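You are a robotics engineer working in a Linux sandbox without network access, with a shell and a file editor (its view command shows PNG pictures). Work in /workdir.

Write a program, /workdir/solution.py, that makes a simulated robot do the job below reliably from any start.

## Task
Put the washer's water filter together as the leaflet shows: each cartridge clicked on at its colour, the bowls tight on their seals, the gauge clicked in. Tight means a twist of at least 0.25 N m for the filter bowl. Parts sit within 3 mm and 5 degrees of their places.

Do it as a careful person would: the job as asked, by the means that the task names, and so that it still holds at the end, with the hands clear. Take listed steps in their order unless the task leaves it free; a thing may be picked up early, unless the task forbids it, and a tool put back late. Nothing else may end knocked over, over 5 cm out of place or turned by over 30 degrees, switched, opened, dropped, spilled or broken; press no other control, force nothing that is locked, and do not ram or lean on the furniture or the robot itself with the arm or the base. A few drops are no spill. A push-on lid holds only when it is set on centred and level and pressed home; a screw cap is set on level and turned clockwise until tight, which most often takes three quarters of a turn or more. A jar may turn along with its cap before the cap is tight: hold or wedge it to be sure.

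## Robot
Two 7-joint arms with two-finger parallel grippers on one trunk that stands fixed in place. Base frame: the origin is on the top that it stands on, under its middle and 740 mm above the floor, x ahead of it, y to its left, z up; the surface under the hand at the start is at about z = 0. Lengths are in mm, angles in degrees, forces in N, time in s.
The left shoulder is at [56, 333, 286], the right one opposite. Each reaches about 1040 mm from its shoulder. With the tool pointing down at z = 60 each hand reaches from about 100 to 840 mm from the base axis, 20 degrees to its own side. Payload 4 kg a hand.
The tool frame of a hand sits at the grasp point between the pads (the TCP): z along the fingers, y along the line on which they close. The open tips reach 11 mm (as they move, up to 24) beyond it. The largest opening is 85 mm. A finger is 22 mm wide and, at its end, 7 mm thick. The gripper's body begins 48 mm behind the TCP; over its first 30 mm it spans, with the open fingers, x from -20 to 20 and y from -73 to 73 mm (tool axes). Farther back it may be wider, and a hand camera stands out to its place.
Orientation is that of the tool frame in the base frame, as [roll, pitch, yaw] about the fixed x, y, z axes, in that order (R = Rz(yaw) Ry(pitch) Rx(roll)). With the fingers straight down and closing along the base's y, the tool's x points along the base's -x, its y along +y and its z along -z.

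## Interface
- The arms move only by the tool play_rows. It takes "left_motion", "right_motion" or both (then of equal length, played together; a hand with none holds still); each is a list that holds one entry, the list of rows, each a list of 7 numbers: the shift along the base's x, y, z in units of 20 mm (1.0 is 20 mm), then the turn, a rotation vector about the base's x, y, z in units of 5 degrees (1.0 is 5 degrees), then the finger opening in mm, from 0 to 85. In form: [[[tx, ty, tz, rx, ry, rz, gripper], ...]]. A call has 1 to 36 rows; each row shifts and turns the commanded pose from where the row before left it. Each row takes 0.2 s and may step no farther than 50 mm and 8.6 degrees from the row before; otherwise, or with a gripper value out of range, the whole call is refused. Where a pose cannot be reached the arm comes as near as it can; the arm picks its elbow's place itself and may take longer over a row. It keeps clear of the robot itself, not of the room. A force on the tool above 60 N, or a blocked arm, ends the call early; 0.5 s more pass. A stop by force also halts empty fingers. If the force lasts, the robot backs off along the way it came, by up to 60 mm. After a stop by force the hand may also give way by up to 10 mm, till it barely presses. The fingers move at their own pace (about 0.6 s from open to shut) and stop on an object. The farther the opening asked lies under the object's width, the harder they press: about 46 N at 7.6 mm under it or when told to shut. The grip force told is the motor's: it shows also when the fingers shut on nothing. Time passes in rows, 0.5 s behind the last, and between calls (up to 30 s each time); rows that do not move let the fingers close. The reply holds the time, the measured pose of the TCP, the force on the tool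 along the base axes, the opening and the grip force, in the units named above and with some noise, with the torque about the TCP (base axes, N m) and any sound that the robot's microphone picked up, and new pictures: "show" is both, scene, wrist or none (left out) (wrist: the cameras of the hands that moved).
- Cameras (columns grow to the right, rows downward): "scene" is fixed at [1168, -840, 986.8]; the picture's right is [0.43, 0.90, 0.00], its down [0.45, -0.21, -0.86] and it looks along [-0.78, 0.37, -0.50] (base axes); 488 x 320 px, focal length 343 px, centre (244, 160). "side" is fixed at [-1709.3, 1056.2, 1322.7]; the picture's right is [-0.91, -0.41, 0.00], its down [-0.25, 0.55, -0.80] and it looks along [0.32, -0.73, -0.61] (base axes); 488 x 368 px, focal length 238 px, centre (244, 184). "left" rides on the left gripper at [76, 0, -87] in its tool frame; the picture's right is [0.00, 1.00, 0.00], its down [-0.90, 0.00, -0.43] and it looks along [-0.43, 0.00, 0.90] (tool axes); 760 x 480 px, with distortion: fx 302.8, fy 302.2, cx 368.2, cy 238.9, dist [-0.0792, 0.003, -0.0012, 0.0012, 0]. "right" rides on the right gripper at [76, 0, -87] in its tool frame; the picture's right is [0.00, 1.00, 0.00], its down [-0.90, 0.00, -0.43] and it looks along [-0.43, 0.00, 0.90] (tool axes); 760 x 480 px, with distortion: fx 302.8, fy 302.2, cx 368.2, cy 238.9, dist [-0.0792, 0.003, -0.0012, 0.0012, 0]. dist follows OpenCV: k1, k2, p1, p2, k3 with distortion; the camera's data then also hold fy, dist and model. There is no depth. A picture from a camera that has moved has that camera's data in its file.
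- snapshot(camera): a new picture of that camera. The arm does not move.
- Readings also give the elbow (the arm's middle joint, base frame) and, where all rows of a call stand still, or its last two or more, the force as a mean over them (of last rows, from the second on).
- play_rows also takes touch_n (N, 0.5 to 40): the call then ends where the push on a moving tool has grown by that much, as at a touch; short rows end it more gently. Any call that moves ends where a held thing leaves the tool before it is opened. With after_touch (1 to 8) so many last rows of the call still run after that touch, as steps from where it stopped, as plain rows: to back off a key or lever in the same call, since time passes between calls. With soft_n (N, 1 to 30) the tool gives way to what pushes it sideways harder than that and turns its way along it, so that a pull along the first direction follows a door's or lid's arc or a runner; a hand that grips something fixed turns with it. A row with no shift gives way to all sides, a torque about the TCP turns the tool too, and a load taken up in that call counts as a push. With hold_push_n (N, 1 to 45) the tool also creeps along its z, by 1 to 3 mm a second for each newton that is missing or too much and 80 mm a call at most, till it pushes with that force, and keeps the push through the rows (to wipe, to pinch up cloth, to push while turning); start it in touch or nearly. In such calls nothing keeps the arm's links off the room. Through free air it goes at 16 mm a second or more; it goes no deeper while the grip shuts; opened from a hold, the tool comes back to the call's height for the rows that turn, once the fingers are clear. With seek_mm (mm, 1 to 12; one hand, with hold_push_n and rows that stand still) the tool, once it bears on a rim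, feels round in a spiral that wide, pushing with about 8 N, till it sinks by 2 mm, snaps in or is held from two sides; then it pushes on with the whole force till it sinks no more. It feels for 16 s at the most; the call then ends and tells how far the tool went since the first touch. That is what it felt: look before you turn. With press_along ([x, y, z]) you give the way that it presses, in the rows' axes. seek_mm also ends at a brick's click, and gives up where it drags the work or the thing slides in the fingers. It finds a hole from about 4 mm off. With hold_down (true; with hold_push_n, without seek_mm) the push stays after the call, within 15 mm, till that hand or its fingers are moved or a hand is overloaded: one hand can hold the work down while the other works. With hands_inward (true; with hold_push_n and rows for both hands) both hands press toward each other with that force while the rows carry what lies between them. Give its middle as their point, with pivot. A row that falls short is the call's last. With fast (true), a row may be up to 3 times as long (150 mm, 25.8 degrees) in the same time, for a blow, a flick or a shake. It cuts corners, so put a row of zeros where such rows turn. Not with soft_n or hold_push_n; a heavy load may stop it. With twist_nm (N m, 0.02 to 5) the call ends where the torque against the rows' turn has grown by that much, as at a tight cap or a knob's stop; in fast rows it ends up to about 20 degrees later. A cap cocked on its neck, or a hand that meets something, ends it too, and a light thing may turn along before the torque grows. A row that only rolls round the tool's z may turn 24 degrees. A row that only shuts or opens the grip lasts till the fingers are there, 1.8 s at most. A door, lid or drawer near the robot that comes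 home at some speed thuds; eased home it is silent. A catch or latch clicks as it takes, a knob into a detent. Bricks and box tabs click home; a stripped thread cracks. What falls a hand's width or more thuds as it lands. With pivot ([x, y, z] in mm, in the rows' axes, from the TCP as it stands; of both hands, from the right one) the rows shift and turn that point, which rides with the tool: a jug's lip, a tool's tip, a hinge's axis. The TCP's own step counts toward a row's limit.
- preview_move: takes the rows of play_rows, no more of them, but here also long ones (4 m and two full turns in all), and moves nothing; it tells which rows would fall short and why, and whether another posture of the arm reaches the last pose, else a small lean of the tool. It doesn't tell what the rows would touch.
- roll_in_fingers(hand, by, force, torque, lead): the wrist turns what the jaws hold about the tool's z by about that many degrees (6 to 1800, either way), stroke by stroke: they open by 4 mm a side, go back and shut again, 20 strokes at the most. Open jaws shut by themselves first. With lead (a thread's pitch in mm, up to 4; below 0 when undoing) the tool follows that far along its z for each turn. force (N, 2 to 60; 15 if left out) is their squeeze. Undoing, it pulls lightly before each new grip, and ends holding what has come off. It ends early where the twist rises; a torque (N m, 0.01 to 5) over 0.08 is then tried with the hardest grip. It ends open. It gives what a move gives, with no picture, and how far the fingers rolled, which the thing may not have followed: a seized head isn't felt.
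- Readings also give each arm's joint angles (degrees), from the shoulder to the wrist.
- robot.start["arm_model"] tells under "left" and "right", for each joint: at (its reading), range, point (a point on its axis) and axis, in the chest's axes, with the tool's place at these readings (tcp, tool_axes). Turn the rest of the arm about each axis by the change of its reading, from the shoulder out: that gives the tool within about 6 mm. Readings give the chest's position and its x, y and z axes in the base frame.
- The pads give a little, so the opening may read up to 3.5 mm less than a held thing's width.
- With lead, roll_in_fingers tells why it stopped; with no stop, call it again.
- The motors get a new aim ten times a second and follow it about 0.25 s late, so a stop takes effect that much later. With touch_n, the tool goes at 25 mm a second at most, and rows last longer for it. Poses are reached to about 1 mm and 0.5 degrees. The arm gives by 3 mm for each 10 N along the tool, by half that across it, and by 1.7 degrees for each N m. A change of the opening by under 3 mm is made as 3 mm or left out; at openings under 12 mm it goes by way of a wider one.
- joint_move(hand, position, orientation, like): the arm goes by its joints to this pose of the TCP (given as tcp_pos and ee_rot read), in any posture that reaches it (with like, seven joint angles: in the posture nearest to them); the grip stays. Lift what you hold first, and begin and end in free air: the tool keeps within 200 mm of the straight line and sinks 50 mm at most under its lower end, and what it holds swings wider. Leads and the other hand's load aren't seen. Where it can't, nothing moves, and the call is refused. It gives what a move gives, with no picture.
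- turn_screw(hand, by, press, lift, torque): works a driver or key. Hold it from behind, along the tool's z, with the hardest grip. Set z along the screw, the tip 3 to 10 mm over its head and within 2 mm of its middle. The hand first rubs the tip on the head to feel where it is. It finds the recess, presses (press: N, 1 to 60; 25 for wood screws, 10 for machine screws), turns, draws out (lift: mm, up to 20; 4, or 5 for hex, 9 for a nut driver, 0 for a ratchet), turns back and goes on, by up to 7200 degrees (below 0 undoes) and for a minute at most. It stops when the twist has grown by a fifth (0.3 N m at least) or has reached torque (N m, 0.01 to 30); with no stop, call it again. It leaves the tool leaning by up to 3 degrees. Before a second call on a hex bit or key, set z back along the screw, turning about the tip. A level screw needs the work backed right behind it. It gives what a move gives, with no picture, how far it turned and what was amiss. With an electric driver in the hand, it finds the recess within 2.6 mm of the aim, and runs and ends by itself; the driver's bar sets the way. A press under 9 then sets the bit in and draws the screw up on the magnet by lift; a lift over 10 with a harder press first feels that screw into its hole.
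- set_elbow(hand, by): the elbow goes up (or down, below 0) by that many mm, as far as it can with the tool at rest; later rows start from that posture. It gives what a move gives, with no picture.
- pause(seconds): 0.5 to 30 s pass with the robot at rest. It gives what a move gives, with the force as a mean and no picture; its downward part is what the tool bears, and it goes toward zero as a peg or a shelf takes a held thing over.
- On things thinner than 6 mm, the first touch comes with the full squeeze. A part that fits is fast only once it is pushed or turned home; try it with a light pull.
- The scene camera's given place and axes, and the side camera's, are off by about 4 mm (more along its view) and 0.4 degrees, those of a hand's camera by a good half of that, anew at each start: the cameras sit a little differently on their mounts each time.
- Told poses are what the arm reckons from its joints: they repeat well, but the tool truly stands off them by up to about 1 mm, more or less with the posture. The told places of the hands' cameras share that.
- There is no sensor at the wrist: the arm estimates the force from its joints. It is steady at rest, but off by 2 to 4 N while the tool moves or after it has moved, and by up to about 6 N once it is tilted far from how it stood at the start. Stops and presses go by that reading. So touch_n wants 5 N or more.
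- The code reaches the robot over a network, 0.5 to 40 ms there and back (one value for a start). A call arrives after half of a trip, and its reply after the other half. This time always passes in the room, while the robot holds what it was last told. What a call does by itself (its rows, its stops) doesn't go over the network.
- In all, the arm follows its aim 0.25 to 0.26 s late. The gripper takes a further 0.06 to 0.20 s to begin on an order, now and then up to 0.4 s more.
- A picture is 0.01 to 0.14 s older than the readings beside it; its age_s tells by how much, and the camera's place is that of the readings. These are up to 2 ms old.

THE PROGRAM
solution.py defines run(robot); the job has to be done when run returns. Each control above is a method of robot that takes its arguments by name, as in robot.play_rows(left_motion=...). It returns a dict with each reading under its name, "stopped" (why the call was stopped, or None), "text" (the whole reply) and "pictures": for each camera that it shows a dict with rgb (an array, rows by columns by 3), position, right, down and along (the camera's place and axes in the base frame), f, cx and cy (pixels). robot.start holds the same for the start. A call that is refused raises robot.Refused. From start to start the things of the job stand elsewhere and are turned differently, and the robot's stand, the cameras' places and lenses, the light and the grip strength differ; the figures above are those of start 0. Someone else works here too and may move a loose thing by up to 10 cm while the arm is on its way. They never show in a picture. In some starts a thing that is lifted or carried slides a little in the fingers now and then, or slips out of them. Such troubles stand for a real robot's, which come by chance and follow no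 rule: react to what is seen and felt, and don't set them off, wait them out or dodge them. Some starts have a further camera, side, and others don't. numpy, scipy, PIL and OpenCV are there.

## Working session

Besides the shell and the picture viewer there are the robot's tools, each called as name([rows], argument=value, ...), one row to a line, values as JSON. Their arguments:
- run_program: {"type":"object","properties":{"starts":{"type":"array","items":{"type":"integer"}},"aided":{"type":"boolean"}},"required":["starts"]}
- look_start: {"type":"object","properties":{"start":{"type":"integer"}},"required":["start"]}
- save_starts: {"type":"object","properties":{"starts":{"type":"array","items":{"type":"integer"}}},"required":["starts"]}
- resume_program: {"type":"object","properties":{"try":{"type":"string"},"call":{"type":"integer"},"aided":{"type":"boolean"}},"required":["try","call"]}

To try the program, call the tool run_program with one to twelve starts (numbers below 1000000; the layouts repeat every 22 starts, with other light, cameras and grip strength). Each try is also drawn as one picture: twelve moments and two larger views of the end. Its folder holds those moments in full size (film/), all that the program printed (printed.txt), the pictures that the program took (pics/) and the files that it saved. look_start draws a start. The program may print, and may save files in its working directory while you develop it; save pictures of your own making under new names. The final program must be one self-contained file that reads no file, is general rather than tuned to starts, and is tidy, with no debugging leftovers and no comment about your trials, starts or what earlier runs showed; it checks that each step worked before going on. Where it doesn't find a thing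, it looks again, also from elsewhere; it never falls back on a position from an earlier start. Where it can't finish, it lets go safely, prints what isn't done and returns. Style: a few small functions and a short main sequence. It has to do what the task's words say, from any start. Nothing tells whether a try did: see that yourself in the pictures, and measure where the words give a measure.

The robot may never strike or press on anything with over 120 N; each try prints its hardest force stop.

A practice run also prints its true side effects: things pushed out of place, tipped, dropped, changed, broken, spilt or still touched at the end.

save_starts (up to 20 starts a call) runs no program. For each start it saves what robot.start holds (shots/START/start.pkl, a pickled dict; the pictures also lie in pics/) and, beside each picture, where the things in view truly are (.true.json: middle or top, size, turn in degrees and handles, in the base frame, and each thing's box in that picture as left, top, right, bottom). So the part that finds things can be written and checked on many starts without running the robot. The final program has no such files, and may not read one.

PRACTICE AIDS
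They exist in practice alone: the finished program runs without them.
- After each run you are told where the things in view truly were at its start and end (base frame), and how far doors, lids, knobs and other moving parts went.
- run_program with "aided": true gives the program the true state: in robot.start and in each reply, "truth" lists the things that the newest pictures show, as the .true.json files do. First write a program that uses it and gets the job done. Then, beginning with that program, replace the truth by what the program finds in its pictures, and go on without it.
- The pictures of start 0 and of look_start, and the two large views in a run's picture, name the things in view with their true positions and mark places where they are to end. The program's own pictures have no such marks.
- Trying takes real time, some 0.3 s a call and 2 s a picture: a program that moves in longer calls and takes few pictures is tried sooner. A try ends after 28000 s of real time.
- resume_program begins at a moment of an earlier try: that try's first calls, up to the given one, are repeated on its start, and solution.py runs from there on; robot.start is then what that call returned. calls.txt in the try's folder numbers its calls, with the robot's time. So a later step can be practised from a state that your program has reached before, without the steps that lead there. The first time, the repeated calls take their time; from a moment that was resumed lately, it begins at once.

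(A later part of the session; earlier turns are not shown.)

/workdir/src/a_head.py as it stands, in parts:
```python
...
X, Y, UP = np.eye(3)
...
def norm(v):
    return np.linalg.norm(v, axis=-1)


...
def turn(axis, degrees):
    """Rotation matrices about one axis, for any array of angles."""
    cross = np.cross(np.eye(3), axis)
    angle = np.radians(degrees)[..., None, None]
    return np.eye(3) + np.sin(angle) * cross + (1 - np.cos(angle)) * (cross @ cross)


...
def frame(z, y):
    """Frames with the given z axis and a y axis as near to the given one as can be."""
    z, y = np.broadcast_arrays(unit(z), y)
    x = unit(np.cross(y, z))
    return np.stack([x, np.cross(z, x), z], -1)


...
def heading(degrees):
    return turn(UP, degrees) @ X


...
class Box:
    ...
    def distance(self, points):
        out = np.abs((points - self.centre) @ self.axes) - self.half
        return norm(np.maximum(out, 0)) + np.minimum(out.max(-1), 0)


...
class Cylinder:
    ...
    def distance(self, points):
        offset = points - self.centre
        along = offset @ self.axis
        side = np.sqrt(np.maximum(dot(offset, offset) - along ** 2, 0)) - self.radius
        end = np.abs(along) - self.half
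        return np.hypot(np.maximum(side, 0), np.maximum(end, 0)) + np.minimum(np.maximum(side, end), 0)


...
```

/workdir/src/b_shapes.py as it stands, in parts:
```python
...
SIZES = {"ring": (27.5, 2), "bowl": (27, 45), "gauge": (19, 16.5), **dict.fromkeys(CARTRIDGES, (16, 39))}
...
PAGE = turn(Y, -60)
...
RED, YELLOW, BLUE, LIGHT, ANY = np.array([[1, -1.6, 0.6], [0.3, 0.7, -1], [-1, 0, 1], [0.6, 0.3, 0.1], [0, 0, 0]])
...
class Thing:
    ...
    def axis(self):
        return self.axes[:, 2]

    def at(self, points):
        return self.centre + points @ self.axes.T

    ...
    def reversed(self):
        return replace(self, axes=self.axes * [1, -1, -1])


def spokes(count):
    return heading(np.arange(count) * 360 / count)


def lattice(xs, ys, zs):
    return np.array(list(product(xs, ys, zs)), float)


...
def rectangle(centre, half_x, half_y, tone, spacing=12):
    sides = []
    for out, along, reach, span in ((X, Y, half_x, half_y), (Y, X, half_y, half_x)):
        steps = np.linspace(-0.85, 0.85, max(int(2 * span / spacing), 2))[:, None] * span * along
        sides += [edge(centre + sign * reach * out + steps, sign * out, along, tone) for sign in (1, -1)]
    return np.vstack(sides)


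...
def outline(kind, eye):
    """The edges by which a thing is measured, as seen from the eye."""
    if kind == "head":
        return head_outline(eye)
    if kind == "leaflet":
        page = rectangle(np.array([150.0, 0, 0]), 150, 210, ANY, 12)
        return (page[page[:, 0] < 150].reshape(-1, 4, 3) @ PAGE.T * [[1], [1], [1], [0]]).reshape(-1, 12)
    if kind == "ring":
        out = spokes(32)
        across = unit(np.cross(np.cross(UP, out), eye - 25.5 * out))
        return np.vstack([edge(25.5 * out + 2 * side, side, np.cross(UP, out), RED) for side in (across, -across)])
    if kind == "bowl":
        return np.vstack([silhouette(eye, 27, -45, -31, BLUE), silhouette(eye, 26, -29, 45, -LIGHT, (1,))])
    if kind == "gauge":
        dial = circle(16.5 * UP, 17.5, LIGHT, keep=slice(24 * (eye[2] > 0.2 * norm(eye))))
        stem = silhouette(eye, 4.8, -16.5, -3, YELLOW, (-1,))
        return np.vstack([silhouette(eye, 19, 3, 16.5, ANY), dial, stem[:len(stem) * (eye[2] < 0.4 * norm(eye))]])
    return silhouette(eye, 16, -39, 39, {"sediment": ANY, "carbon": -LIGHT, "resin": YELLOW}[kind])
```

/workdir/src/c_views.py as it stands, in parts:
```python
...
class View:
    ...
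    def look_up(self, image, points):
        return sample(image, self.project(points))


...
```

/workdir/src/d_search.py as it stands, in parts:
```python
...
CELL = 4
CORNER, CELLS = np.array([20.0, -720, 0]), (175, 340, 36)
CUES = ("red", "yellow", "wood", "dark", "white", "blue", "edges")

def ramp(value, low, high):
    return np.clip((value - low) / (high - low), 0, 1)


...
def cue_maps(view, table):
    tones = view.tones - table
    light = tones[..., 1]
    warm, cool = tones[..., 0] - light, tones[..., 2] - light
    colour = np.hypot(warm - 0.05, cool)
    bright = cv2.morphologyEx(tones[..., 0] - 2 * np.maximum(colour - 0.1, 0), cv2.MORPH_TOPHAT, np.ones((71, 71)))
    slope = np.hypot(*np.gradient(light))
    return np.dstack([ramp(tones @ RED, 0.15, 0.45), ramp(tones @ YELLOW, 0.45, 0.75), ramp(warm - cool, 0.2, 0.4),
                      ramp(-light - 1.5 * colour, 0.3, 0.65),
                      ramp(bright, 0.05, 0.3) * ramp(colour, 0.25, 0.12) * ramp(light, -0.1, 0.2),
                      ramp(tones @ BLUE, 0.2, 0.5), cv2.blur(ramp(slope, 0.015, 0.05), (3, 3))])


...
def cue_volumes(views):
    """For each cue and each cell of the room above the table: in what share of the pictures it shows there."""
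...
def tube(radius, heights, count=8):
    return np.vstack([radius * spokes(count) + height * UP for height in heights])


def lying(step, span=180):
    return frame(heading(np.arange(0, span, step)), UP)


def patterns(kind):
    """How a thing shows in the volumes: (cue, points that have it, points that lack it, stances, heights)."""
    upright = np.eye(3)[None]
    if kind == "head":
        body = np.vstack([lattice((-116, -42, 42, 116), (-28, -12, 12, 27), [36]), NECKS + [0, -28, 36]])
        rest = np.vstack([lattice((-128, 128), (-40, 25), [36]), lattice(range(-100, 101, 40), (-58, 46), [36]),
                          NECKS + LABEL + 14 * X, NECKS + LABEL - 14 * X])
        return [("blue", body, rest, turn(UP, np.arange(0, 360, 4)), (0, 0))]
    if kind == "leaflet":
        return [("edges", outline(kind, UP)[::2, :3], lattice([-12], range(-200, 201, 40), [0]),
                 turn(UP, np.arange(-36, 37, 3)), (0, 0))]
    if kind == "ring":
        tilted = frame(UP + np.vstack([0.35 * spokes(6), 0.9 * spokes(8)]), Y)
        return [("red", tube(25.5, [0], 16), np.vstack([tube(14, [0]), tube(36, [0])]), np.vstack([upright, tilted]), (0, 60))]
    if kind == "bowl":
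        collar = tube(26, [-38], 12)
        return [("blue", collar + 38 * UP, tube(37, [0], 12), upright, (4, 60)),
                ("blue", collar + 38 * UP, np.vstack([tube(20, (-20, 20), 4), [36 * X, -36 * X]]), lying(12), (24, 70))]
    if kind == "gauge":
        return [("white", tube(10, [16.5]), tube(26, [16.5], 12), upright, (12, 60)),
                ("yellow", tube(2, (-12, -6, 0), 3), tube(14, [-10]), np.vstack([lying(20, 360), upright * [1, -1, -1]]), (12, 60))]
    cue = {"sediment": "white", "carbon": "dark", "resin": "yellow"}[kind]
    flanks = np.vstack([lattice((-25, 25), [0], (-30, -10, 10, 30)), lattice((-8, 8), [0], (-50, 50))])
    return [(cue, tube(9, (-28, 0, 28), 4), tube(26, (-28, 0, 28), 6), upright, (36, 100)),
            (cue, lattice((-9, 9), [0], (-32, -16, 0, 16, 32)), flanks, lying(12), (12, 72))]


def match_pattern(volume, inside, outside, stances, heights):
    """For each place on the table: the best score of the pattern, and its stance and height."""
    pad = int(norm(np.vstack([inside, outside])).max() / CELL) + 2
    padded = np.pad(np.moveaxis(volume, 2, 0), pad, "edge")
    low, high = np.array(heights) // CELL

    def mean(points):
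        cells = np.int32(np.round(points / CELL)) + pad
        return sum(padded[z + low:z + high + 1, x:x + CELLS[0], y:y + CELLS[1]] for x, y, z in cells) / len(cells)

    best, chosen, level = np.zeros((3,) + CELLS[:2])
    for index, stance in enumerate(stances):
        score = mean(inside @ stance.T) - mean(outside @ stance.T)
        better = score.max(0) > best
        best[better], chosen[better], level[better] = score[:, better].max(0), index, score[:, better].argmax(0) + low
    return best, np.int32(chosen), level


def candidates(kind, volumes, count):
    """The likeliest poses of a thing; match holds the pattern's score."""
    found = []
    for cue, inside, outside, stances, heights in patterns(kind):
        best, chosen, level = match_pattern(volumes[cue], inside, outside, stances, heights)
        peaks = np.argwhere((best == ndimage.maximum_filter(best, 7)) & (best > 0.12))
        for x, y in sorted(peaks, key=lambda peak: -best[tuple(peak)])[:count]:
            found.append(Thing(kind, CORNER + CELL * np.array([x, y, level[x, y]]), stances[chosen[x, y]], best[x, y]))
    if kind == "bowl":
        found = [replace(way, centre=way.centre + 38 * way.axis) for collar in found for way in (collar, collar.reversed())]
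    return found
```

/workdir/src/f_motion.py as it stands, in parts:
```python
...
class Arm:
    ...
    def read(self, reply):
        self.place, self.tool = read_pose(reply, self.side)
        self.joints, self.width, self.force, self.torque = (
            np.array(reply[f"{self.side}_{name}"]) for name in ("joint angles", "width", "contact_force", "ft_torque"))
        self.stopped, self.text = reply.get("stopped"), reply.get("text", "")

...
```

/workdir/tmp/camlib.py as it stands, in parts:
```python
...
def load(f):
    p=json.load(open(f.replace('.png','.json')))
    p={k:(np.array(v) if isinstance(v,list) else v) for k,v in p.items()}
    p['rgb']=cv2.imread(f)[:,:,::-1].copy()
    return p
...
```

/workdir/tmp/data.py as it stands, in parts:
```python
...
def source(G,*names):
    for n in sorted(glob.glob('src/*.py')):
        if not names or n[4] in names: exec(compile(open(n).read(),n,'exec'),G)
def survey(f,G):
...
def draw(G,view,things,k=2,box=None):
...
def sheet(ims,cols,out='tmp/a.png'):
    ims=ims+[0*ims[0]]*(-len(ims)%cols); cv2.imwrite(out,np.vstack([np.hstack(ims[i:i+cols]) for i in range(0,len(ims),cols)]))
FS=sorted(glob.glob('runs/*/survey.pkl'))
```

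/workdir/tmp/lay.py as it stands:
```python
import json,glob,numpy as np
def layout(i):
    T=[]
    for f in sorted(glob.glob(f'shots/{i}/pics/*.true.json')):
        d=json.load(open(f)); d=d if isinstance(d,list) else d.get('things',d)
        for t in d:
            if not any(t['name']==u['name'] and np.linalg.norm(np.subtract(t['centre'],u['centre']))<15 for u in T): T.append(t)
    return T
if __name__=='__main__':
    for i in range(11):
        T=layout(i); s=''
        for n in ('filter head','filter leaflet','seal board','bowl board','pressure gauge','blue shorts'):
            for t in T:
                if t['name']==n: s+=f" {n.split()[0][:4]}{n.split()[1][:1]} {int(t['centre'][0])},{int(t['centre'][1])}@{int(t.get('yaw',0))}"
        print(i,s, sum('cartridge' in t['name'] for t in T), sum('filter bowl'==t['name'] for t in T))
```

View /workdir/tmp/a.png

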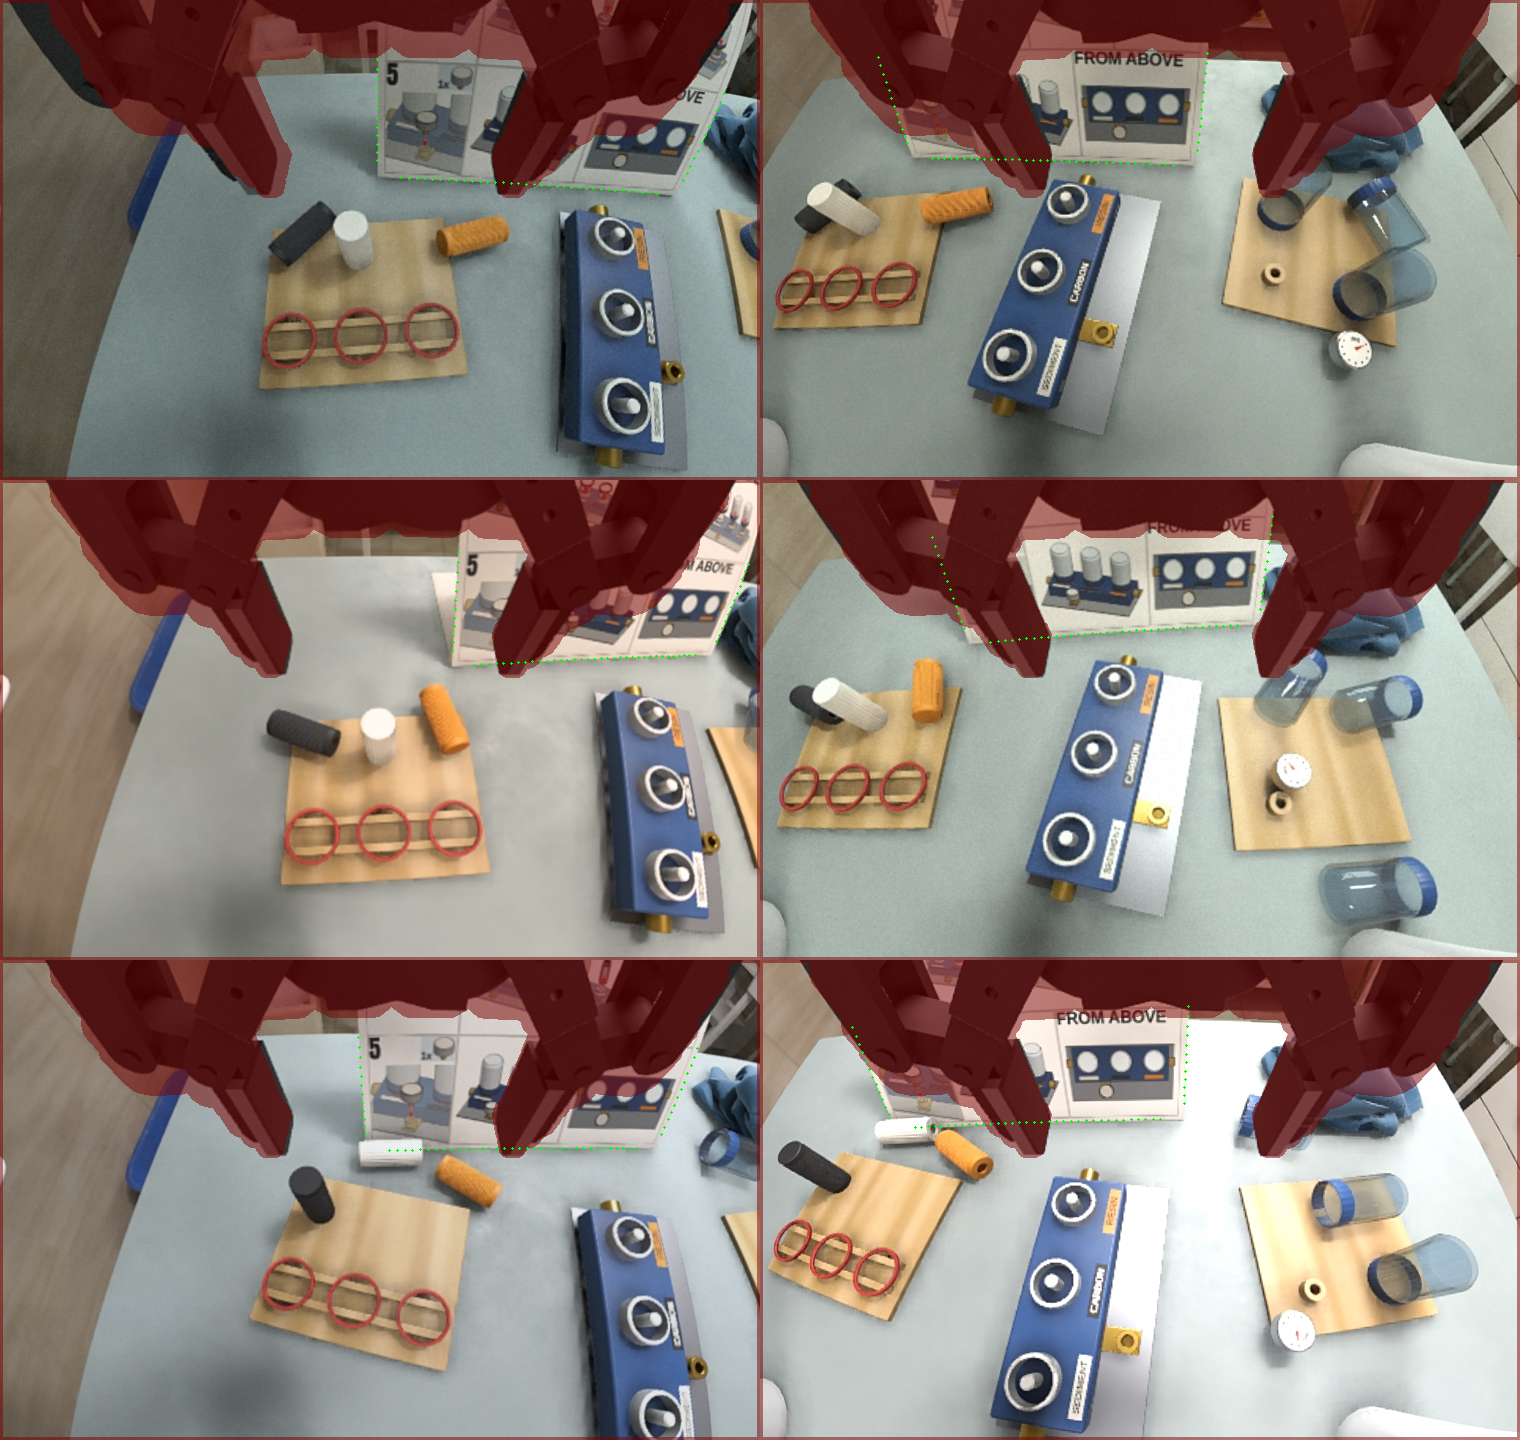

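```bash
cd /workdir
cat > tmp/t8.py <<'E'
import sys; sys.path.insert(0,'tmp')
from data import *
G=globals(); source(G,*'abcde')
cal=pickle.load(open('tmp/cal.pkl','rb')); ims=[]; B={}
def axis_of(t):
    return turn(UP,t['yaw'])@turn(Y,t['tilt'])@UP
for i,f in enumerate(FS):
    V,M,T=survey(f,G)
    for m,c in zip(M,cal[f][2]): m+=c
    B[f]=[]
    for t in T:
        if t['name']!='filter bowl': continue
        c=np.array(t['centre'])
        seeds=[Thing('bowl',c,np.eye(3))] if t['tilt']<30 else [Thing('bowl',c,a) for a in frame(heading(t['yaw']+np.arange(0,360,90)),UP)]
        fs=sorted([fit(s,V) for s in seeds],key=lambda b:-b.match); b=fs[0]; B[f].append((b.centre,b.axes))
        print(f[5:-11],c,t['tilt'],t['yaw'],b.centre-c,b.axis.round(2).tolist(),[round(x.match,2) for x in fs])
        if i in (0,3,5):
            vs=sorted(V,key=lambda v:norm(v.eye-c)+1e3*(v.look_up(v.clear,b.at(tube(27,(-45,45)))).mean()<.9))[:2]
            ims+=[draw(G,v,[b],2,250) for v in vs]
pickle.dump(B,open('tmp/bowls.pkl','wb'))
sheet(ims,6)
E
python3 tmp/t8.py | cut -c1-260
```

```text
011_start3 [ 368. -272.   53.] 0 -105.0 [ 0.4 -1.2  0.2] [0.0, -0.0, 1.0] [np.float64(0.73)]
011_start3 [ 343. -397.   35.] 90 -176.0 [-0.7 -1.6 -1. ] [-0.96, -0.27, -0.04] [np.float64(0.65), np.float64(0.5), np.float64(0.16), np.float64(0.09)]
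011_start3 [ 255. -344.   53.] 0 -105.0 [ 0.1 -1.3  0.5] [0.01, 0.0, 1.0] [np.float64(0.75)]
012_start1 [ 427. -353.   27.] 90 10.0 [1.  0.7 2.1] [-0.18, 0.98, -0.01] [np.float64(0.66), np.float64(0.44), np.float64(0.11), np.float64(0.08)]
012_start1 [ 405. -488.   32.] 98 34.0 [ 0.3 -1.3  0.1] [0.57, -0.81, -0.14] [np.float64(0.7), np.float64(0.49), np.float64(0.17), np.float64(0.1)]
012_start1 [ 189. -472.   32.] 83 123.0 [-0.5 -1.  -1.6] [0.94, 0.34, 0.05] [np.float64(0.26), np.float64(0.21), np.float64(0.19), np.float64(0.16)]
012_start2 [ 380. -329.   35.] 90 99.0 [-1.8  0.8  0.1] [-0.99, -0.16, -0.02] [np.float64(0.59), np.float64(0.48), np.float64(0.14), np.float64(0.11)]
012_start2 [ 342. -410.   35.] 90 -58.0 [-0.2 -1.4 -1.4] [-0.78, -0.63, -0.04] [np.float64(0.74), np.float64(0.55), np.float64(0.11), np.float64(0.1)]
012_start2 [ 209. -394.   35.] 90 98.0 [-1.3 -0.6 -1.2] [-0.98, -0.22, -0.03] [np.float64(0.76), np.float64(0.51), np.float64(0.15), np.float64(0.09)]
012_start5 [ 365. -276.   35.] 90 -98.0 [ 1.6  1.8 -2.2] [-0.97, 0.23, 0.03] [np.float64(0.26), np.float64(0.21), np.float64(0.13), np.float64(0.12)]
012_start5 [ 341. -377.   35.] 90 16.0 [0.5 1.3 0.5] [-0.25, 0.97, 0.02] [np.float64(0.71), np.float64(0.58), np.float64(0.18), np.float64(0.05)]
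012_start5 [ 144. -324.   27.] 90 -179.0 [0.2 0.7 0.3] [-0.01, 1.0, 0.01] [np.float64(0.71), np.float64(0.53), np.float64(0.24), np.float64(0.2)]
012_start9 [ 307. -357.   35.] 90 10.0 [-0.4  0.2 -1.5] [0.51, -0.86, -0.05] [np.float64(0.48), np.float64(0.34), np.float64(0.17), np.float64(0.16)]
012_start9 [ 372. -515.   35.] 90 36.0 [ 0.7  1.  -0. ] [-0.58, 0.81, 0.04] [np.float64(0.76), np.float64(0.58), np.float64(0.11), np.float64(0.11)]
012_start9 [ 216. -511.   33.] 83 -150.0 [ 0.1  0.4 -1.4] [0.84, 0.52, 0.16] [np.float64(0.78), np.float64(0.53), np.float64(0.14), np.float64(0.1)]
013_start10 [ 437. -276.   27.] 90 -18.0 [-0.  -1.3 -0.7] [-0.28, -0.96, -0.05] [np.float64(0.69), np.float64(0.45), np.float64(0.13), np.float64(0.09)]
013_start10 [ 321. -353.   35.] 90 -172.0 [-0.3 -0.9 -0.7] [0.15, -0.99, -0.04] [np.float64(0.72), np.float64(0.5), np.float64(0.11), np.float64(0.09)]
013_start10 [ 231. -383.   53.] 0 -85.0 [-0.3  0.7 -0.1] [0.01, 0.02, 1.0] [np.float64(0.74)]
013_start22 [ 302. -308.   35.] 90 163.0 [-1.5  0.9  0.7] [-0.95, 0.31, 0.02] [np.float64(0.74), np.float64(0.58), np.float64(0.1), np.float64(0.09)]
013_start22 [ 314. -429.   35.] 90 26.0 [ 1.6  1.  -1.7] [0.96, 0.26, -0.03] [np.float64(0.72), np.float64(0.54), np.float64(0.12), np.float64(0.09)]
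013_start22 [ 228. -399.   35.] 90 -113.0 [-0.1 -0.4 -1.4] [-0.46, -0.89, -0.03] [np.float64(0.72), np.float64(0.48), np.float64(0.12), np.float64(0.11)]
013_start26 [ 376. -236.   35.] 90 54.0 [-0.6 -1.8  0.9] [-0.76, -0.65, -0.0] [np.float64(0.67), np.float64(0.49), np.float64(0.15), np.float64(0.11)]
013_start26 [ 416. -342.   27.] 90 -7.0 [ 0.2 -1.2 -1.7] [-0.12, -0.99, -0.07] [np.float64(0.56), np.float64(0.43), np.float64(0.24), np.float64(0.23)]
013_start26 [ 203. -359.   35.] 90 33.0 [ 0.9 -0.2 -0.7] [0.47, -0.88, -0.04] [np.float64(0.79), np.float64(0.49), np.float64(0.1), np.float64(0.09)]
013_start30 [ 313. -216.   35.] 90 47.0 [-0.7  1.3  0.7] [-0.72, 0.7, 0.02] [np.float64(0.74), np.float64(0.54), np.float64(0.07), np.float64(0.06)]
013_start30 [ 396. -275.   32.] 97 -41.0 [ 1.5 -0.1 -1.4] [0.86, 0.49, -0.15] [np.float64(0.62), np.float64(0.42), np.float64(0.15), np.float64(0.14)]
013_start30 [ 240. -315.   53.] 0 -90.0 [-0.3  0.1 -0.6] [0.01, 0.02, 1.0] [np.float64(0.79)]
013_start6 [ 434. -315.   27.] 90 -31.0 [-0.3 -0.2 -0.6] [-0.51, -0.86, -0.04] [np.float64(0.69), np.float64(0.45), np.float64(0.14), np.float64(0.11)]
013_start6 [ 329. -376.   35.] 90 134.0 [ 1.8  0.  -0.5] [0.72, 0.69, -0.01] [np.float64(0.72), np.float64(0.57), np.float64(0.1), np.float64(0.09)]
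013_start6 [ 248. -381.   35.] 90 -6.0 [-0.6 -0.8 -1.2] [-0.11, -0.99, -0.04] [np.float64(0.71), np.float64(0.45), np.float64(0.17), np.float64(0.15)]
```

View /workdir/tmp/a.png

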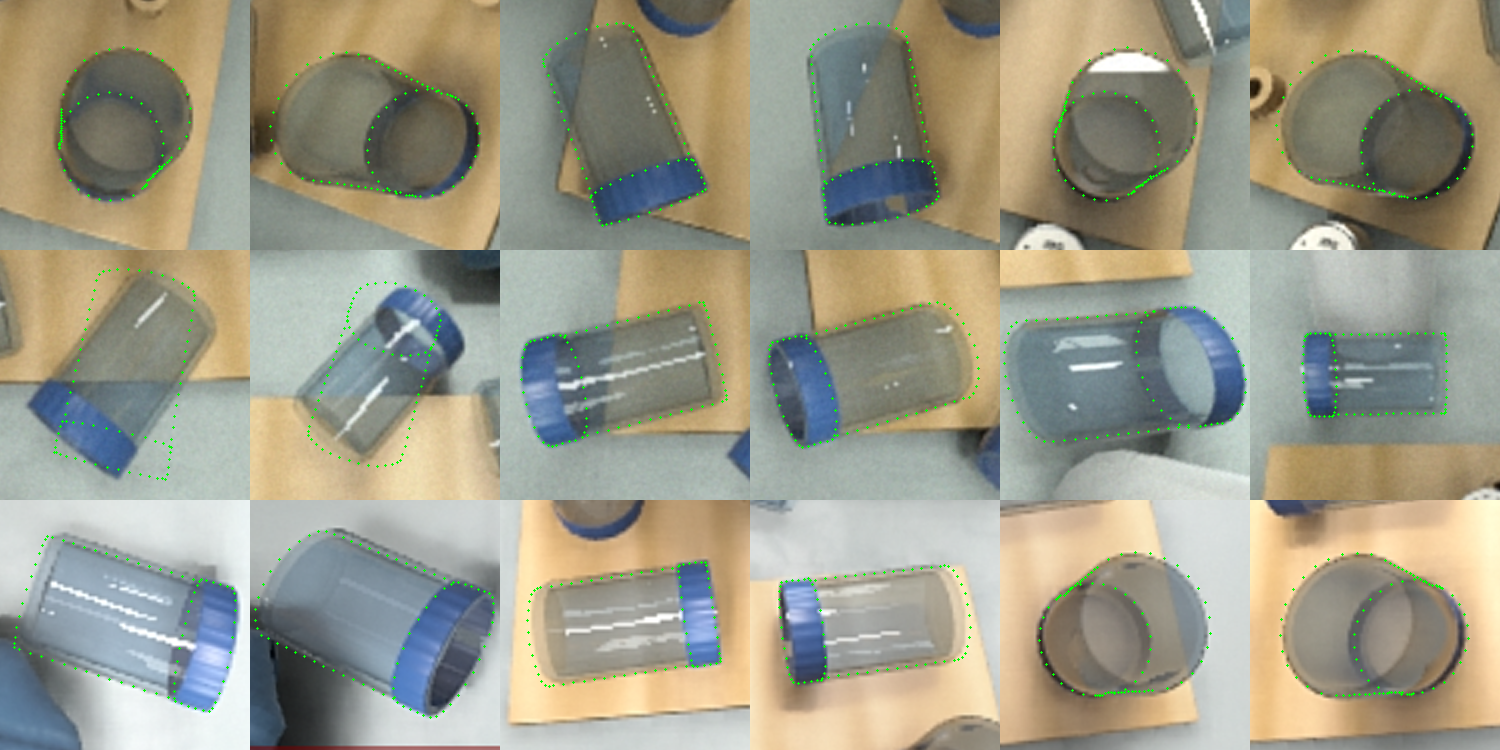

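```bash
cd /workdir && python3 - <<'E'
import re
p='src/d_search.py'; s=open(p).read()
s=s.replace('CUES = ("red", "yellow", "wood", "dark", "white", "blue", "edges")','CUES = ("red", "yellow", "wood", "dark", "white", "blue", "tint", "edges")')
s=s.replace('''    slope = np.hypot''','''    tint = cv2.morphologyEx(tones[..., 0], cv2.MORPH_BLACKHAT, np.ones((101, 101)))
    slope = np.hypot''')
s=s.replace('''ramp(tones @ BLUE, 0.2, 0.5), cv2.blur''','''ramp(tones @ BLUE, 0.2, 0.5), ramp(tint, 0.1, 0.3), cv2.blur''')
a=s.index('    if kind == "bowl":\n        collar'); b=s.index('    if kind == "gauge":')
s=s[:a]+s[b:]
a=s.index('    cue = {"sediment"'); b=s.index('def match_pattern')
s=s[:a]+'''    cue, (radius, half) = {"sediment": "white", "carbon": "dark", "resin": "yellow", "bowl": "tint"}[kind], SIZES[kind]
    along = np.linspace(7 - half, half - 7, 5)
    flanks = np.vstack([lattice((-radius - 9, radius + 9), [0], along), lattice((-8, 8), [0], (-half - 11, half + 11))])
    return [(cue, tube(radius - 7, along[::2], 4), tube(radius + 10, along[::2], 6), upright, (half, half + 50)),
            (cue, lattice((7 - radius, radius - 7), [0], along), flanks, lying(12), (radius, radius + 50))]


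'''+s[b:]
a=s.index('    if kind == "bowl":\n        found'); b=s.index('    return found')
s=s[:a]+s[b:]
s=s.replace('''        return [("edges", outline(kind, UP)[::2, :3], lattice([-12], range(-200, 201, 40), [0]),
                 turn(UP, np.arange(-36, 37, 3)), (0, 0))]''','''        beside = np.vstack([lattice([-12], range(-200, 201, 50), [0]), lattice((15, 45, 75, 105), (-224, 224), [0]) @ PAGE.T])
        return [("edges", outline(kind, UP)[::2, :3], beside, turn(UP, np.arange(-36, 37, 2)), (0, 0))]''')
open(p,'w').write(s)
p='src/b_shapes.py'; s=open(p).read()
s=s.replace('page = rectangle(np.array([150.0, 0, 0]), 150, 210, ANY, 12)','page = rectangle(np.array([152.0, 0, 0]), 146, 209, ANY, 12)')
open(p,'w').write(s)
E
cat > tmp/t7.py <<'E'
import sys; sys.path.insert(0,'tmp')
from data import *
G=globals(); source(G,*'abcde')
cal=pickle.load(open('tmp/cal.pkl','rb'))
NAME={'ring':'seal ring','bowl':'filter bowl','gauge':'pressure gauge','head':'filter head','leaflet':'filter leaflet'}
ims=[]
for f in [FS[int(a)] for a in sys.argv[1]]:
    V,M,T=survey(f,G)
    for m,c in zip(M,cal[f][2]): m+=c
    vol=cue_volumes(V); print(f[5:-11])
    ims+=[cv2.resize(np.uint8(255*vol[c][::-1,::-1,z//4].clip(0,1)),None,fx=1.1,fy=1.1) for c,z in (('tint',36),('edges',0))]
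    for kind in sys.argv[2].split(','):
        t0=time.time(); cs=candidates(kind,vol,8); out=[]
        for c in cs:
            g=max([fit(w,V,FLAT if kind=='leaflet' else FREE) for w in ([c,c.reversed()] if kind=='bowl' else [c])],key=lambda t:t.match)
            ts=[t for t in T if t['name']==NAME.get(kind,kind+' cartridge')]
            if kind=='leaflet': g.centre=g.at(np.array([99.5,0,133]))
            t=min(ts,key=lambda t:norm(g.centre-t['centre'])); e=g.centre-t['centre']
            out.append((g.match,f"{c.match:.2f}/{g.match:.2f}"+(f"*{norm(e):.0f}" if norm(e)<12 else '')))
        print('  ',kind,' '.join(o[1] for o in sorted(out)[::-1][:7]),round(time.time()-t0,1))
sheet(ims,4)
E
python3 tmp/t7.py 0123456789 bowl,leaflet
```

```text
011_start3
   bowl 0.42/0.75*1 0.48/0.74*1 0.56/0.61*3 0.45/0.34 0.45/0.34 0.56/0.32 0.57/0.31 2.8
   leaflet 0.45/0.91*1 0.45/0.86 0.43/0.79 0.41/0.78 0.44/0.76 0.40/0.73 0.38/0.71 0.5
012_start1
   bowl 0.45/0.66*2 0.60/0.49*4 0.62/0.46 0.61/0.35 0.35/0.28 0.33/0.27 0.57/0.27 2.7
   leaflet 0.47/0.95*0 0.42/0.82 0.39/0.80 0.41/0.79 0.41/0.76 0.43/0.71 0.41/0.70 0.5
012_start2
   bowl 0.47/0.71*2 0.51/0.68*2 0.56/0.40 0.57/0.40 0.31/0.31 0.47/0.30 0.33/0.28 2.7
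   leaflet 0.43/0.88*8 0.37/0.85 0.41/0.82 0.37/0.82 0.35/0.70 0.40/0.64 0.34/0.64 0.5
012_start5
   bowl 0.59/0.70*2 0.71/0.54*5 0.54/0.39 0.66/0.37 0.47/0.28 0.32/0.28 0.43/0.27 2.8
   leaflet 0.45/0.93*2 0.45/0.85 0.41/0.83 0.43/0.78 0.44/0.74 0.40/0.67 0.42/0.64 0.5
012_start9
   bowl 0.60/0.76*1 0.59/0.75*1 0.64/0.74*1 0.60/0.41 0.53/0.40 0.40/0.32 0.52/0.30 2.6
   leaflet 0.46/0.92*1 0.42/0.81 0.48/0.81 0.42/0.81 0.55/0.79 0.46/0.77 0.46/0.75 0.5
013_start10
   bowl 0.50/0.73*1 0.76/0.72*1 0.35/0.30 0.39/0.30 0.56/0.27 0.47/0.27 0.54/0.25 2.7
   leaflet 0.38/0.71 0.34/0.69 0.36/0.69 0.35/0.69 0.36/0.68*1 0.35/0.68 0.36/0.64 0.5
013_start22
   bowl 0.54/0.75*1 0.58/0.74*2 0.69/0.70*2 0.53/0.41 0.58/0.40 0.34/0.34 0.54/0.33 2.7
   leaflet 0.51/0.93*1 0.46/0.88 0.41/0.80 0.46/0.79 0.36/0.76 0.41/0.73 0.37/0.70 0.5
013_start26
   bowl 0.53/0.71*3 0.58/0.39 0.52/0.37 0.49/0.27 0.34/0.24 0.52/0.24 0.33/0.24 2.5
   leaflet 0.50/0.87*6 0.39/0.83 0.35/0.71 0.40/0.68 0.37/0.65 0.38/0.64 0.35/0.62 0.5
013_start30
   bowl 0.48/0.80*1 0.57/0.73*2 0.62/0.35 0.55/0.34 0.47/0.34 0.47/0.33 0.49/0.29 2.6
   leaflet 0.44/0.95*0 0.40/0.81 0.36/0.80 0.36/0.80 0.36/0.75 0.39/0.71 0.36/0.66 0.5
013_start6
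   bowl 0.57/0.73*2 0.55/0.40 0.59/0.39 0.33/0.36 0.49/0.36 0.61/0.30 0.32/0.30 2.6
   leaflet 0.45/0.89*8 0.44/0.85 0.42/0.83 0.39/0.82 0.36/0.71 0.37/0.58 0.34/0.33 0.5
```

View /workdir/tmp/a.png

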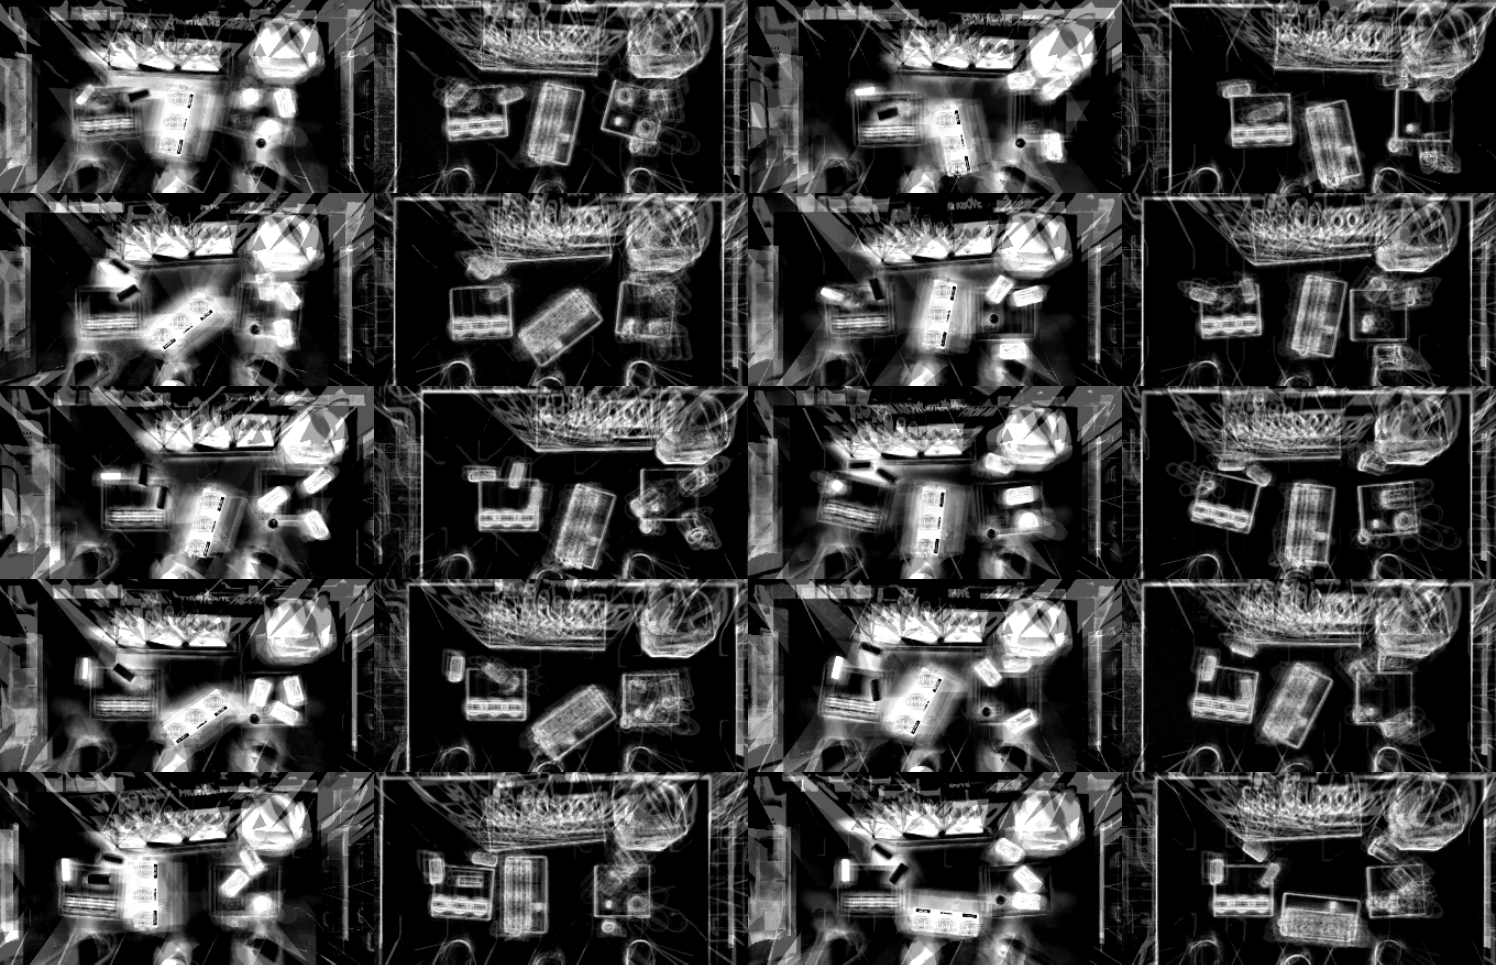

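```bash
cd /workdir && python3 - <<'E'
p='src/d_search.py'; s=open(p).read()
a=s.index('def patterns(kind)')
s=s[:a]+'''def patterns(kind):
    """How a thing shows in the volumes: its stances, their heights and (cue, weight, points) terms."""
    upright = np.eye(3)[None]
    if kind == "head":
        body = np.vstack([lattice((-116, -42, 42, 116), (-28, -12, 12, 27), [36]), NECKS + [0, -28, 36]])
        rest = np.vstack([lattice((-128, 128), (-40, 25), [36]), lattice(range(-100, 101, 40), (-58, 46), [36]),
                          NECKS + LABEL + 14 * X, NECKS + LABEL - 14 * X])
        return [(turn(UP, np.arange(0, 360, 3)), (0, 0), [("blue", 1, body), ("blue", -1, rest),
                                                          ("wood", 0.2, PORT + tube(7, [22], 4))])]
    if kind == "leaflet":
        page, beside = (lattice((6, 30, 60, 90), ys, [0]) @ PAGE.T for ys in ((-190, -150, 150, 190), (-260, -230, 230, 260)))
        return [(turn(UP, np.arange(-36, 37, 2)), (0, 0),
                 [("edges", 1, outline(kind, UP)[::2, :3]), ("edges", -0.5, lattice([-12], range(-200, 201, 50), [0])),
                  ("edges", 0.5, page), ("edges", -1, beside)])]
    if kind == "ring":
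        tilted = frame(UP + np.vstack([[0, 0, 0], 0.35 * spokes(6), 0.9 * spokes(8)]), Y)
        return [(tilted, (0, 60), [("red", 1, tube(25.5, [0], 16)), ("red", -0.5, tube(14, [0])), ("red", -0.5, tube(36, [0]))])]
    if kind == "gauge":
        toppled = np.vstack([lying(20), upright * [1, -1, -1]])
        return [(upright, (12, 60), [("white", 1, tube(10, [16.5])), ("white", -1, tube(26, [16.5], 12))]),
                (toppled, (12, 60), [("yellow", 1, tube(2, (-12, -6, 0), 3)), ("yellow", -1, tube(14, [-10]))])]
    cue, (radius, half) = {"sediment": "white", "carbon": "dark", "resin": "yellow", "bowl": "tint"}[kind], SIZES[kind]
    along = np.linspace(7 - half, half - 7, 5)
    flanks = np.vstack([lattice((-radius - 9, radius + 9), [0], along), lattice((-8, 8), [0], (-half - 11, half + 11))])
    collar = [("blue", 1, tube(26, [-38], 12)), ("blue", -1, tube(20, (0, 30), 4))] if kind == "bowl" else []
    return [(upright, (half, half + 50),
             [(cue, 1, tube(radius - 7, along[::2], 4)), (cue, -1, tube(radius + 10, along[::2], 6))] + collar),
            (lying(12)[:30 if collar else 15], (radius, radius + 50),
             [(cue, 1, lattice((7 - radius, radius - 7), [0], along)), (cue, -1, flanks)] + collar)]


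def match_pattern(volumes, stances, heights, terms):
    """For each place on the table: the best score of the pattern, and its stance and height."""
    pad = int(max(norm(points).max() for _, _, points in terms) / CELL) + 2
    padded = {cue: np.pad(np.moveaxis(volumes[cue], 2, 0), pad, "edge") for cue, _, _ in terms}
    low, high = np.array(heights) // CELL

    def mean(volume, points):
        cells = np.int32(np.round(points / CELL)) + pad
        return sum(volume[z + low:z + high + 1, x:x + CELLS[0], y:y + CELLS[1]] for x, y, z in cells) / len(cells)

    best, chosen, level = np.zeros((3,) + CELLS[:2])
    for index, stance in enumerate(stances):
        score = sum(weight * mean(padded[cue], points @ stance.T) for cue, weight, points in terms)
        better = score.max(0) > best
        best[better], chosen[better], level[better] = score[:, better].max(0), index, score[:, better].argmax(0) + low
    return best, np.int32(chosen), level


def candidates(kind, volumes, count, taken=()):
    """The likeliest poses of a thing outside of the taken solids; match holds the pattern's score."""
    found = []
    for stances, heights, terms in patterns(kind):
        best, chosen, level = match_pattern(volumes, stances, heights, terms)
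        peaks = np.argwhere((best == ndimage.maximum_filter(best, 7)) & (best > 0.12))
        things = [Thing(kind, CORNER + CELL * np.array([x, y, level[x, y]]), stances[chosen[x, y]], best[x, y]) for x, y in peaks]
        things = [thing for thing in things if all(solid.distance(thing.centre) > 0 for solid in taken)]
        found += sorted(things, key=lambda thing: -thing.match)[:count]
    return found
'''
s=s.replace('''def lying(step, span=180):
    return frame(heading(np.arange(0, span, step)), UP)''','''def lying(step):
    return frame(heading(np.arange(0, 360, step)), UP)''')
open(p,'w').write(s)
p='tmp/t7.py'; s=open(p).read()
s=s.replace("cs=candidates(kind,vol,8)","cs=candidates(kind,vol,5,[] if kind in('leaflet','head') else taken)")
s=s.replace("    for kind in sys","""    t=[t for t in T if 'leaflet' in t['name']][0]; h=Thing('head',*cal[f][:2])
    taken=[Box(np.array(t['centre']),turn(UP,t['yaw']),(210,95,200)),Box(h.at(np.array([0,-8,0])),h.axes,(120,41,55))]+MAST
    for kind in sys""")
s=s.replace("for w in ([c,c.reversed()] if kind=='bowl' else [c])","for w in [c]").replace("kind=='leaflet' else FREE","kind in('leaflet','head') else FREE")
s=s.replace("            t=min(ts","            if kind=='head': g.centre=g.at(np.array([0,-29.5,30]))\n            t=min(ts")
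s=s.replace("[:7]","[:5]")
open(p,'w').write(s)
E
python3 tmp/t7.py 0123456789 head,bowl,leaflet,gauge,sediment,carbon
```

```text
011_start3
   head 0.78/0.89*0 0.40/0.18 0.42/0.17 0.46/0.14 0.49/0.14 1.0
   bowl 1.04/0.62*3 0.82/0.38 0.84/0.34 0.86/0.25 0.74/0.23 1.1
   leaflet 0.71/0.87*9 0.47/0.76 0.47/0.71 0.46/0.48 0.47/0.37 0.5
   gauge 0.91/0.79*3 0.66/0.55 0.68/0.54 0.59/0.54 0.69/0.52 0.9
   sediment 0.56/0.88*1 0.44/0.45 0.44/0.38 0.42/0.37 0.50/0.36 0.7
   carbon 0.79/0.81*2 0.43/0.45 0.46/0.44 0.29/0.41 0.39/0.34 0.7
012_start1
   head 0.69/0.89*1 0.48/0.39 0.42/0.15 0.42/0.14 0.43/0.12 1.0
   bowl 0.90/0.65*2 1.04/0.42*10 0.86/0.21 0.77/0.21 0.91/0.20 1.1
   leaflet 0.53/0.87*6 0.46/0.76 0.47/0.76 0.48/0.40 0.45/0.37 0.5
   gauge 0.89/0.78*3 0.58/0.52 0.78/0.44 0.75/0.43 0.24/0.43 0.9
   sediment 0.84/0.86*1 0.36/0.46 0.36/0.41 0.53/0.39 0.51/0.38 0.7
   carbon 0.89/0.59*5 0.52/0.45 0.28/0.45 0.39/0.42 0.48/0.40 0.7
012_start2
   head 0.83/0.89*0 0.42/0.58 0.44/0.30 0.42/0.18 0.40/0.17 1.0
   bowl 0.97/0.71*2 1.09/0.68*2 1.01/0.60*3 0.73/0.33 0.83/0.33 1.1
   leaflet 0.54/0.85 0.45/0.60 0.42/0.42 0.51/0.41 0.45/0.35 0.5
   gauge 0.89/0.79*2 0.54/0.53 0.55/0.53 0.59/0.52 0.71/0.50 0.9
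   sediment 0.76/0.81*1 0.46/0.49 0.37/0.45 0.36/0.44 0.52/0.39 0.7
   carbon 0.69/0.85*1 0.29/0.49 0.39/0.46 0.34/0.45 0.40/0.42 0.7
012_start5
   head 0.72/0.88*0 0.38/0.37 0.40/0.17 0.39/0.13 0.38/0.13 1.1
   bowl 1.22/0.71*2 1.22/0.71*2 0.88/0.31 0.81/0.26 0.86/0.24 1.2
   leaflet 0.57/0.93*2 0.46/0.77 0.43/0.67 0.46/0.64 0.44/0.62 0.5
   gauge 0.98/0.81*2 0.63/0.56 0.72/0.52 0.59/0.52 0.59/0.45 0.9
   sediment 0.58/0.88*1 0.48/0.45 0.42/0.43 0.39/0.43 0.38/0.41 0.7
   carbon 0.85/0.87*1 0.42/0.51 0.43/0.48 0.42/0.37 0.41/0.35 0.7
012_start9
   head 0.72/0.88*2 0.41/0.26 0.47/0.19 0.42/0.15 0.42/0.12 1.0
   bowl 0.98/0.78*1 1.03/0.76*2 1.18/0.74*1 0.97/0.25 0.89/0.20 1.2
   leaflet 0.54/0.93*1 0.54/0.79 0.55/0.79 0.58/0.79 0.51/0.70 0.5
   gauge 0.93/0.83*3 0.60/0.51 0.64/0.50 0.72/0.47 0.62/0.44 0.9
   sediment 0.82/0.89*1 0.39/0.46 0.33/0.40 0.45/0.36 0.49/0.33 0.7
   carbon 0.85/0.76*1 0.42/0.49 0.40/0.48 0.45/0.43 0.41/0.41 0.7
013_start10
   head 0.75/0.89*1 0.36/0.74 0.41/0.36 0.40/0.14 0.42/0.06 1.0
   bowl 1.18/0.72*1 0.93/0.68*1 0.81/0.32 0.91/0.27 0.78/0.26 1.2
   leaflet 0.57/0.64 0.50/0.52 0.44/0.46 0.45/0.39 0.44/0.29 0.5
   gauge 0.77/0.81*2 0.78/0.51 0.57/0.50 0.70/0.46 0.45/0.45 0.9
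   sediment 0.90/0.78*1 0.40/0.46 0.40/0.44 0.43/0.39 0.50/0.38 0.7
   carbon 0.71/0.87*1 0.38/0.40 0.47/0.40 0.38/0.37 0.25/0.36 0.7
013_start22
   head 0.78/0.88*1 0.39/0.67 0.41/0.40 0.38/0.17 0.38/0.12 1.1
   bowl 0.95/0.75*1 1.04/0.74*2 1.20/0.70*2 0.75/0.26 0.86/0.25 1.2
   leaflet 0.77/0.93*1 0.59/0.79 0.46/0.71 0.45/0.35 0.50/0.33 0.5
   gauge 0.90/0.85*2 0.56/0.43 0.51/0.41 0.49/0.41 0.46/0.38 0.9
   sediment 0.74/0.81*1 0.36/0.49 0.52/0.47 0.49/0.42 0.36/0.41 0.7
   carbon 0.75/0.98*1 0.30/0.53 0.36/0.47 0.36/0.42 0.44/0.40 0.7
013_start26
   head 0.80/0.90*0 0.42/0.22 0.44/0.17 0.41/0.14 0.41/0.12 1.1
   bowl 1.11/0.79*1 1.12/0.70*1 0.90/0.46 0.87/0.32 0.76/0.32 1.2
   leaflet 0.58/0.90*1 0.47/0.81 0.46/0.70 0.55/0.41 0.46/0.38 0.5
   gauge 0.91/0.79*2 0.61/0.60 0.60/0.52 0.67/0.48 0.60/0.48 0.9
   sediment 0.87/0.90*1 0.35/0.41 0.37/0.41 0.47/0.41 0.47/0.37 0.7
   carbon 0.85/0.95*1 0.29/0.55 0.40/0.45 0.36/0.45 0.34/0.42 0.7
013_start30
   head 0.81/0.89*0 0.47/0.47 0.62/0.18 0.41/0.17 0.44/0.13 1.0
   bowl 1.08/0.75*2 0.94/0.64*2 0.86/0.27 0.85/0.23 0.84/0.20 1.2
   leaflet 0.53/0.95*0 0.51/0.79 0.49/0.34 0.48/0.29 0.48/0.28 0.5
   gauge 0.88/0.55 0.76/0.53 0.66/0.50 0.67/0.45 0.71/0.44 0.9
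   sediment 0.96/0.94*1 0.54/0.50 0.37/0.41 0.49/0.38 0.40/0.35 0.7
   carbon 0.73/0.93*1 0.37/0.47 0.40/0.38 0.28/0.38 0.43/0.34 0.7
013_start6
   head 0.81/0.93*1 0.45/0.21*3 0.45/0.20 0.56/0.17 0.44/0.16 1.0
   bowl 0.99/0.71*2 0.96/0.66*1 0.81/0.32 0.74/0.26 0.86/0.23 1.2
   leaflet 0.69/0.93*1 0.63/0.85 0.45/0.68 0.51/0.58 0.48/0.41 0.5
   gauge 0.87/0.82*2 0.65/0.48 0.68/0.46 0.58/0.43 0.64/0.41 0.9
   sediment 0.85/0.87*1 0.37/0.44 0.44/0.44 0.33/0.37 0.39/0.34 0.7
   carbon 0.82/0.94*0 0.30/0.57 0.35/0.43 0.44/0.40 0.47/0.39 0.7
```

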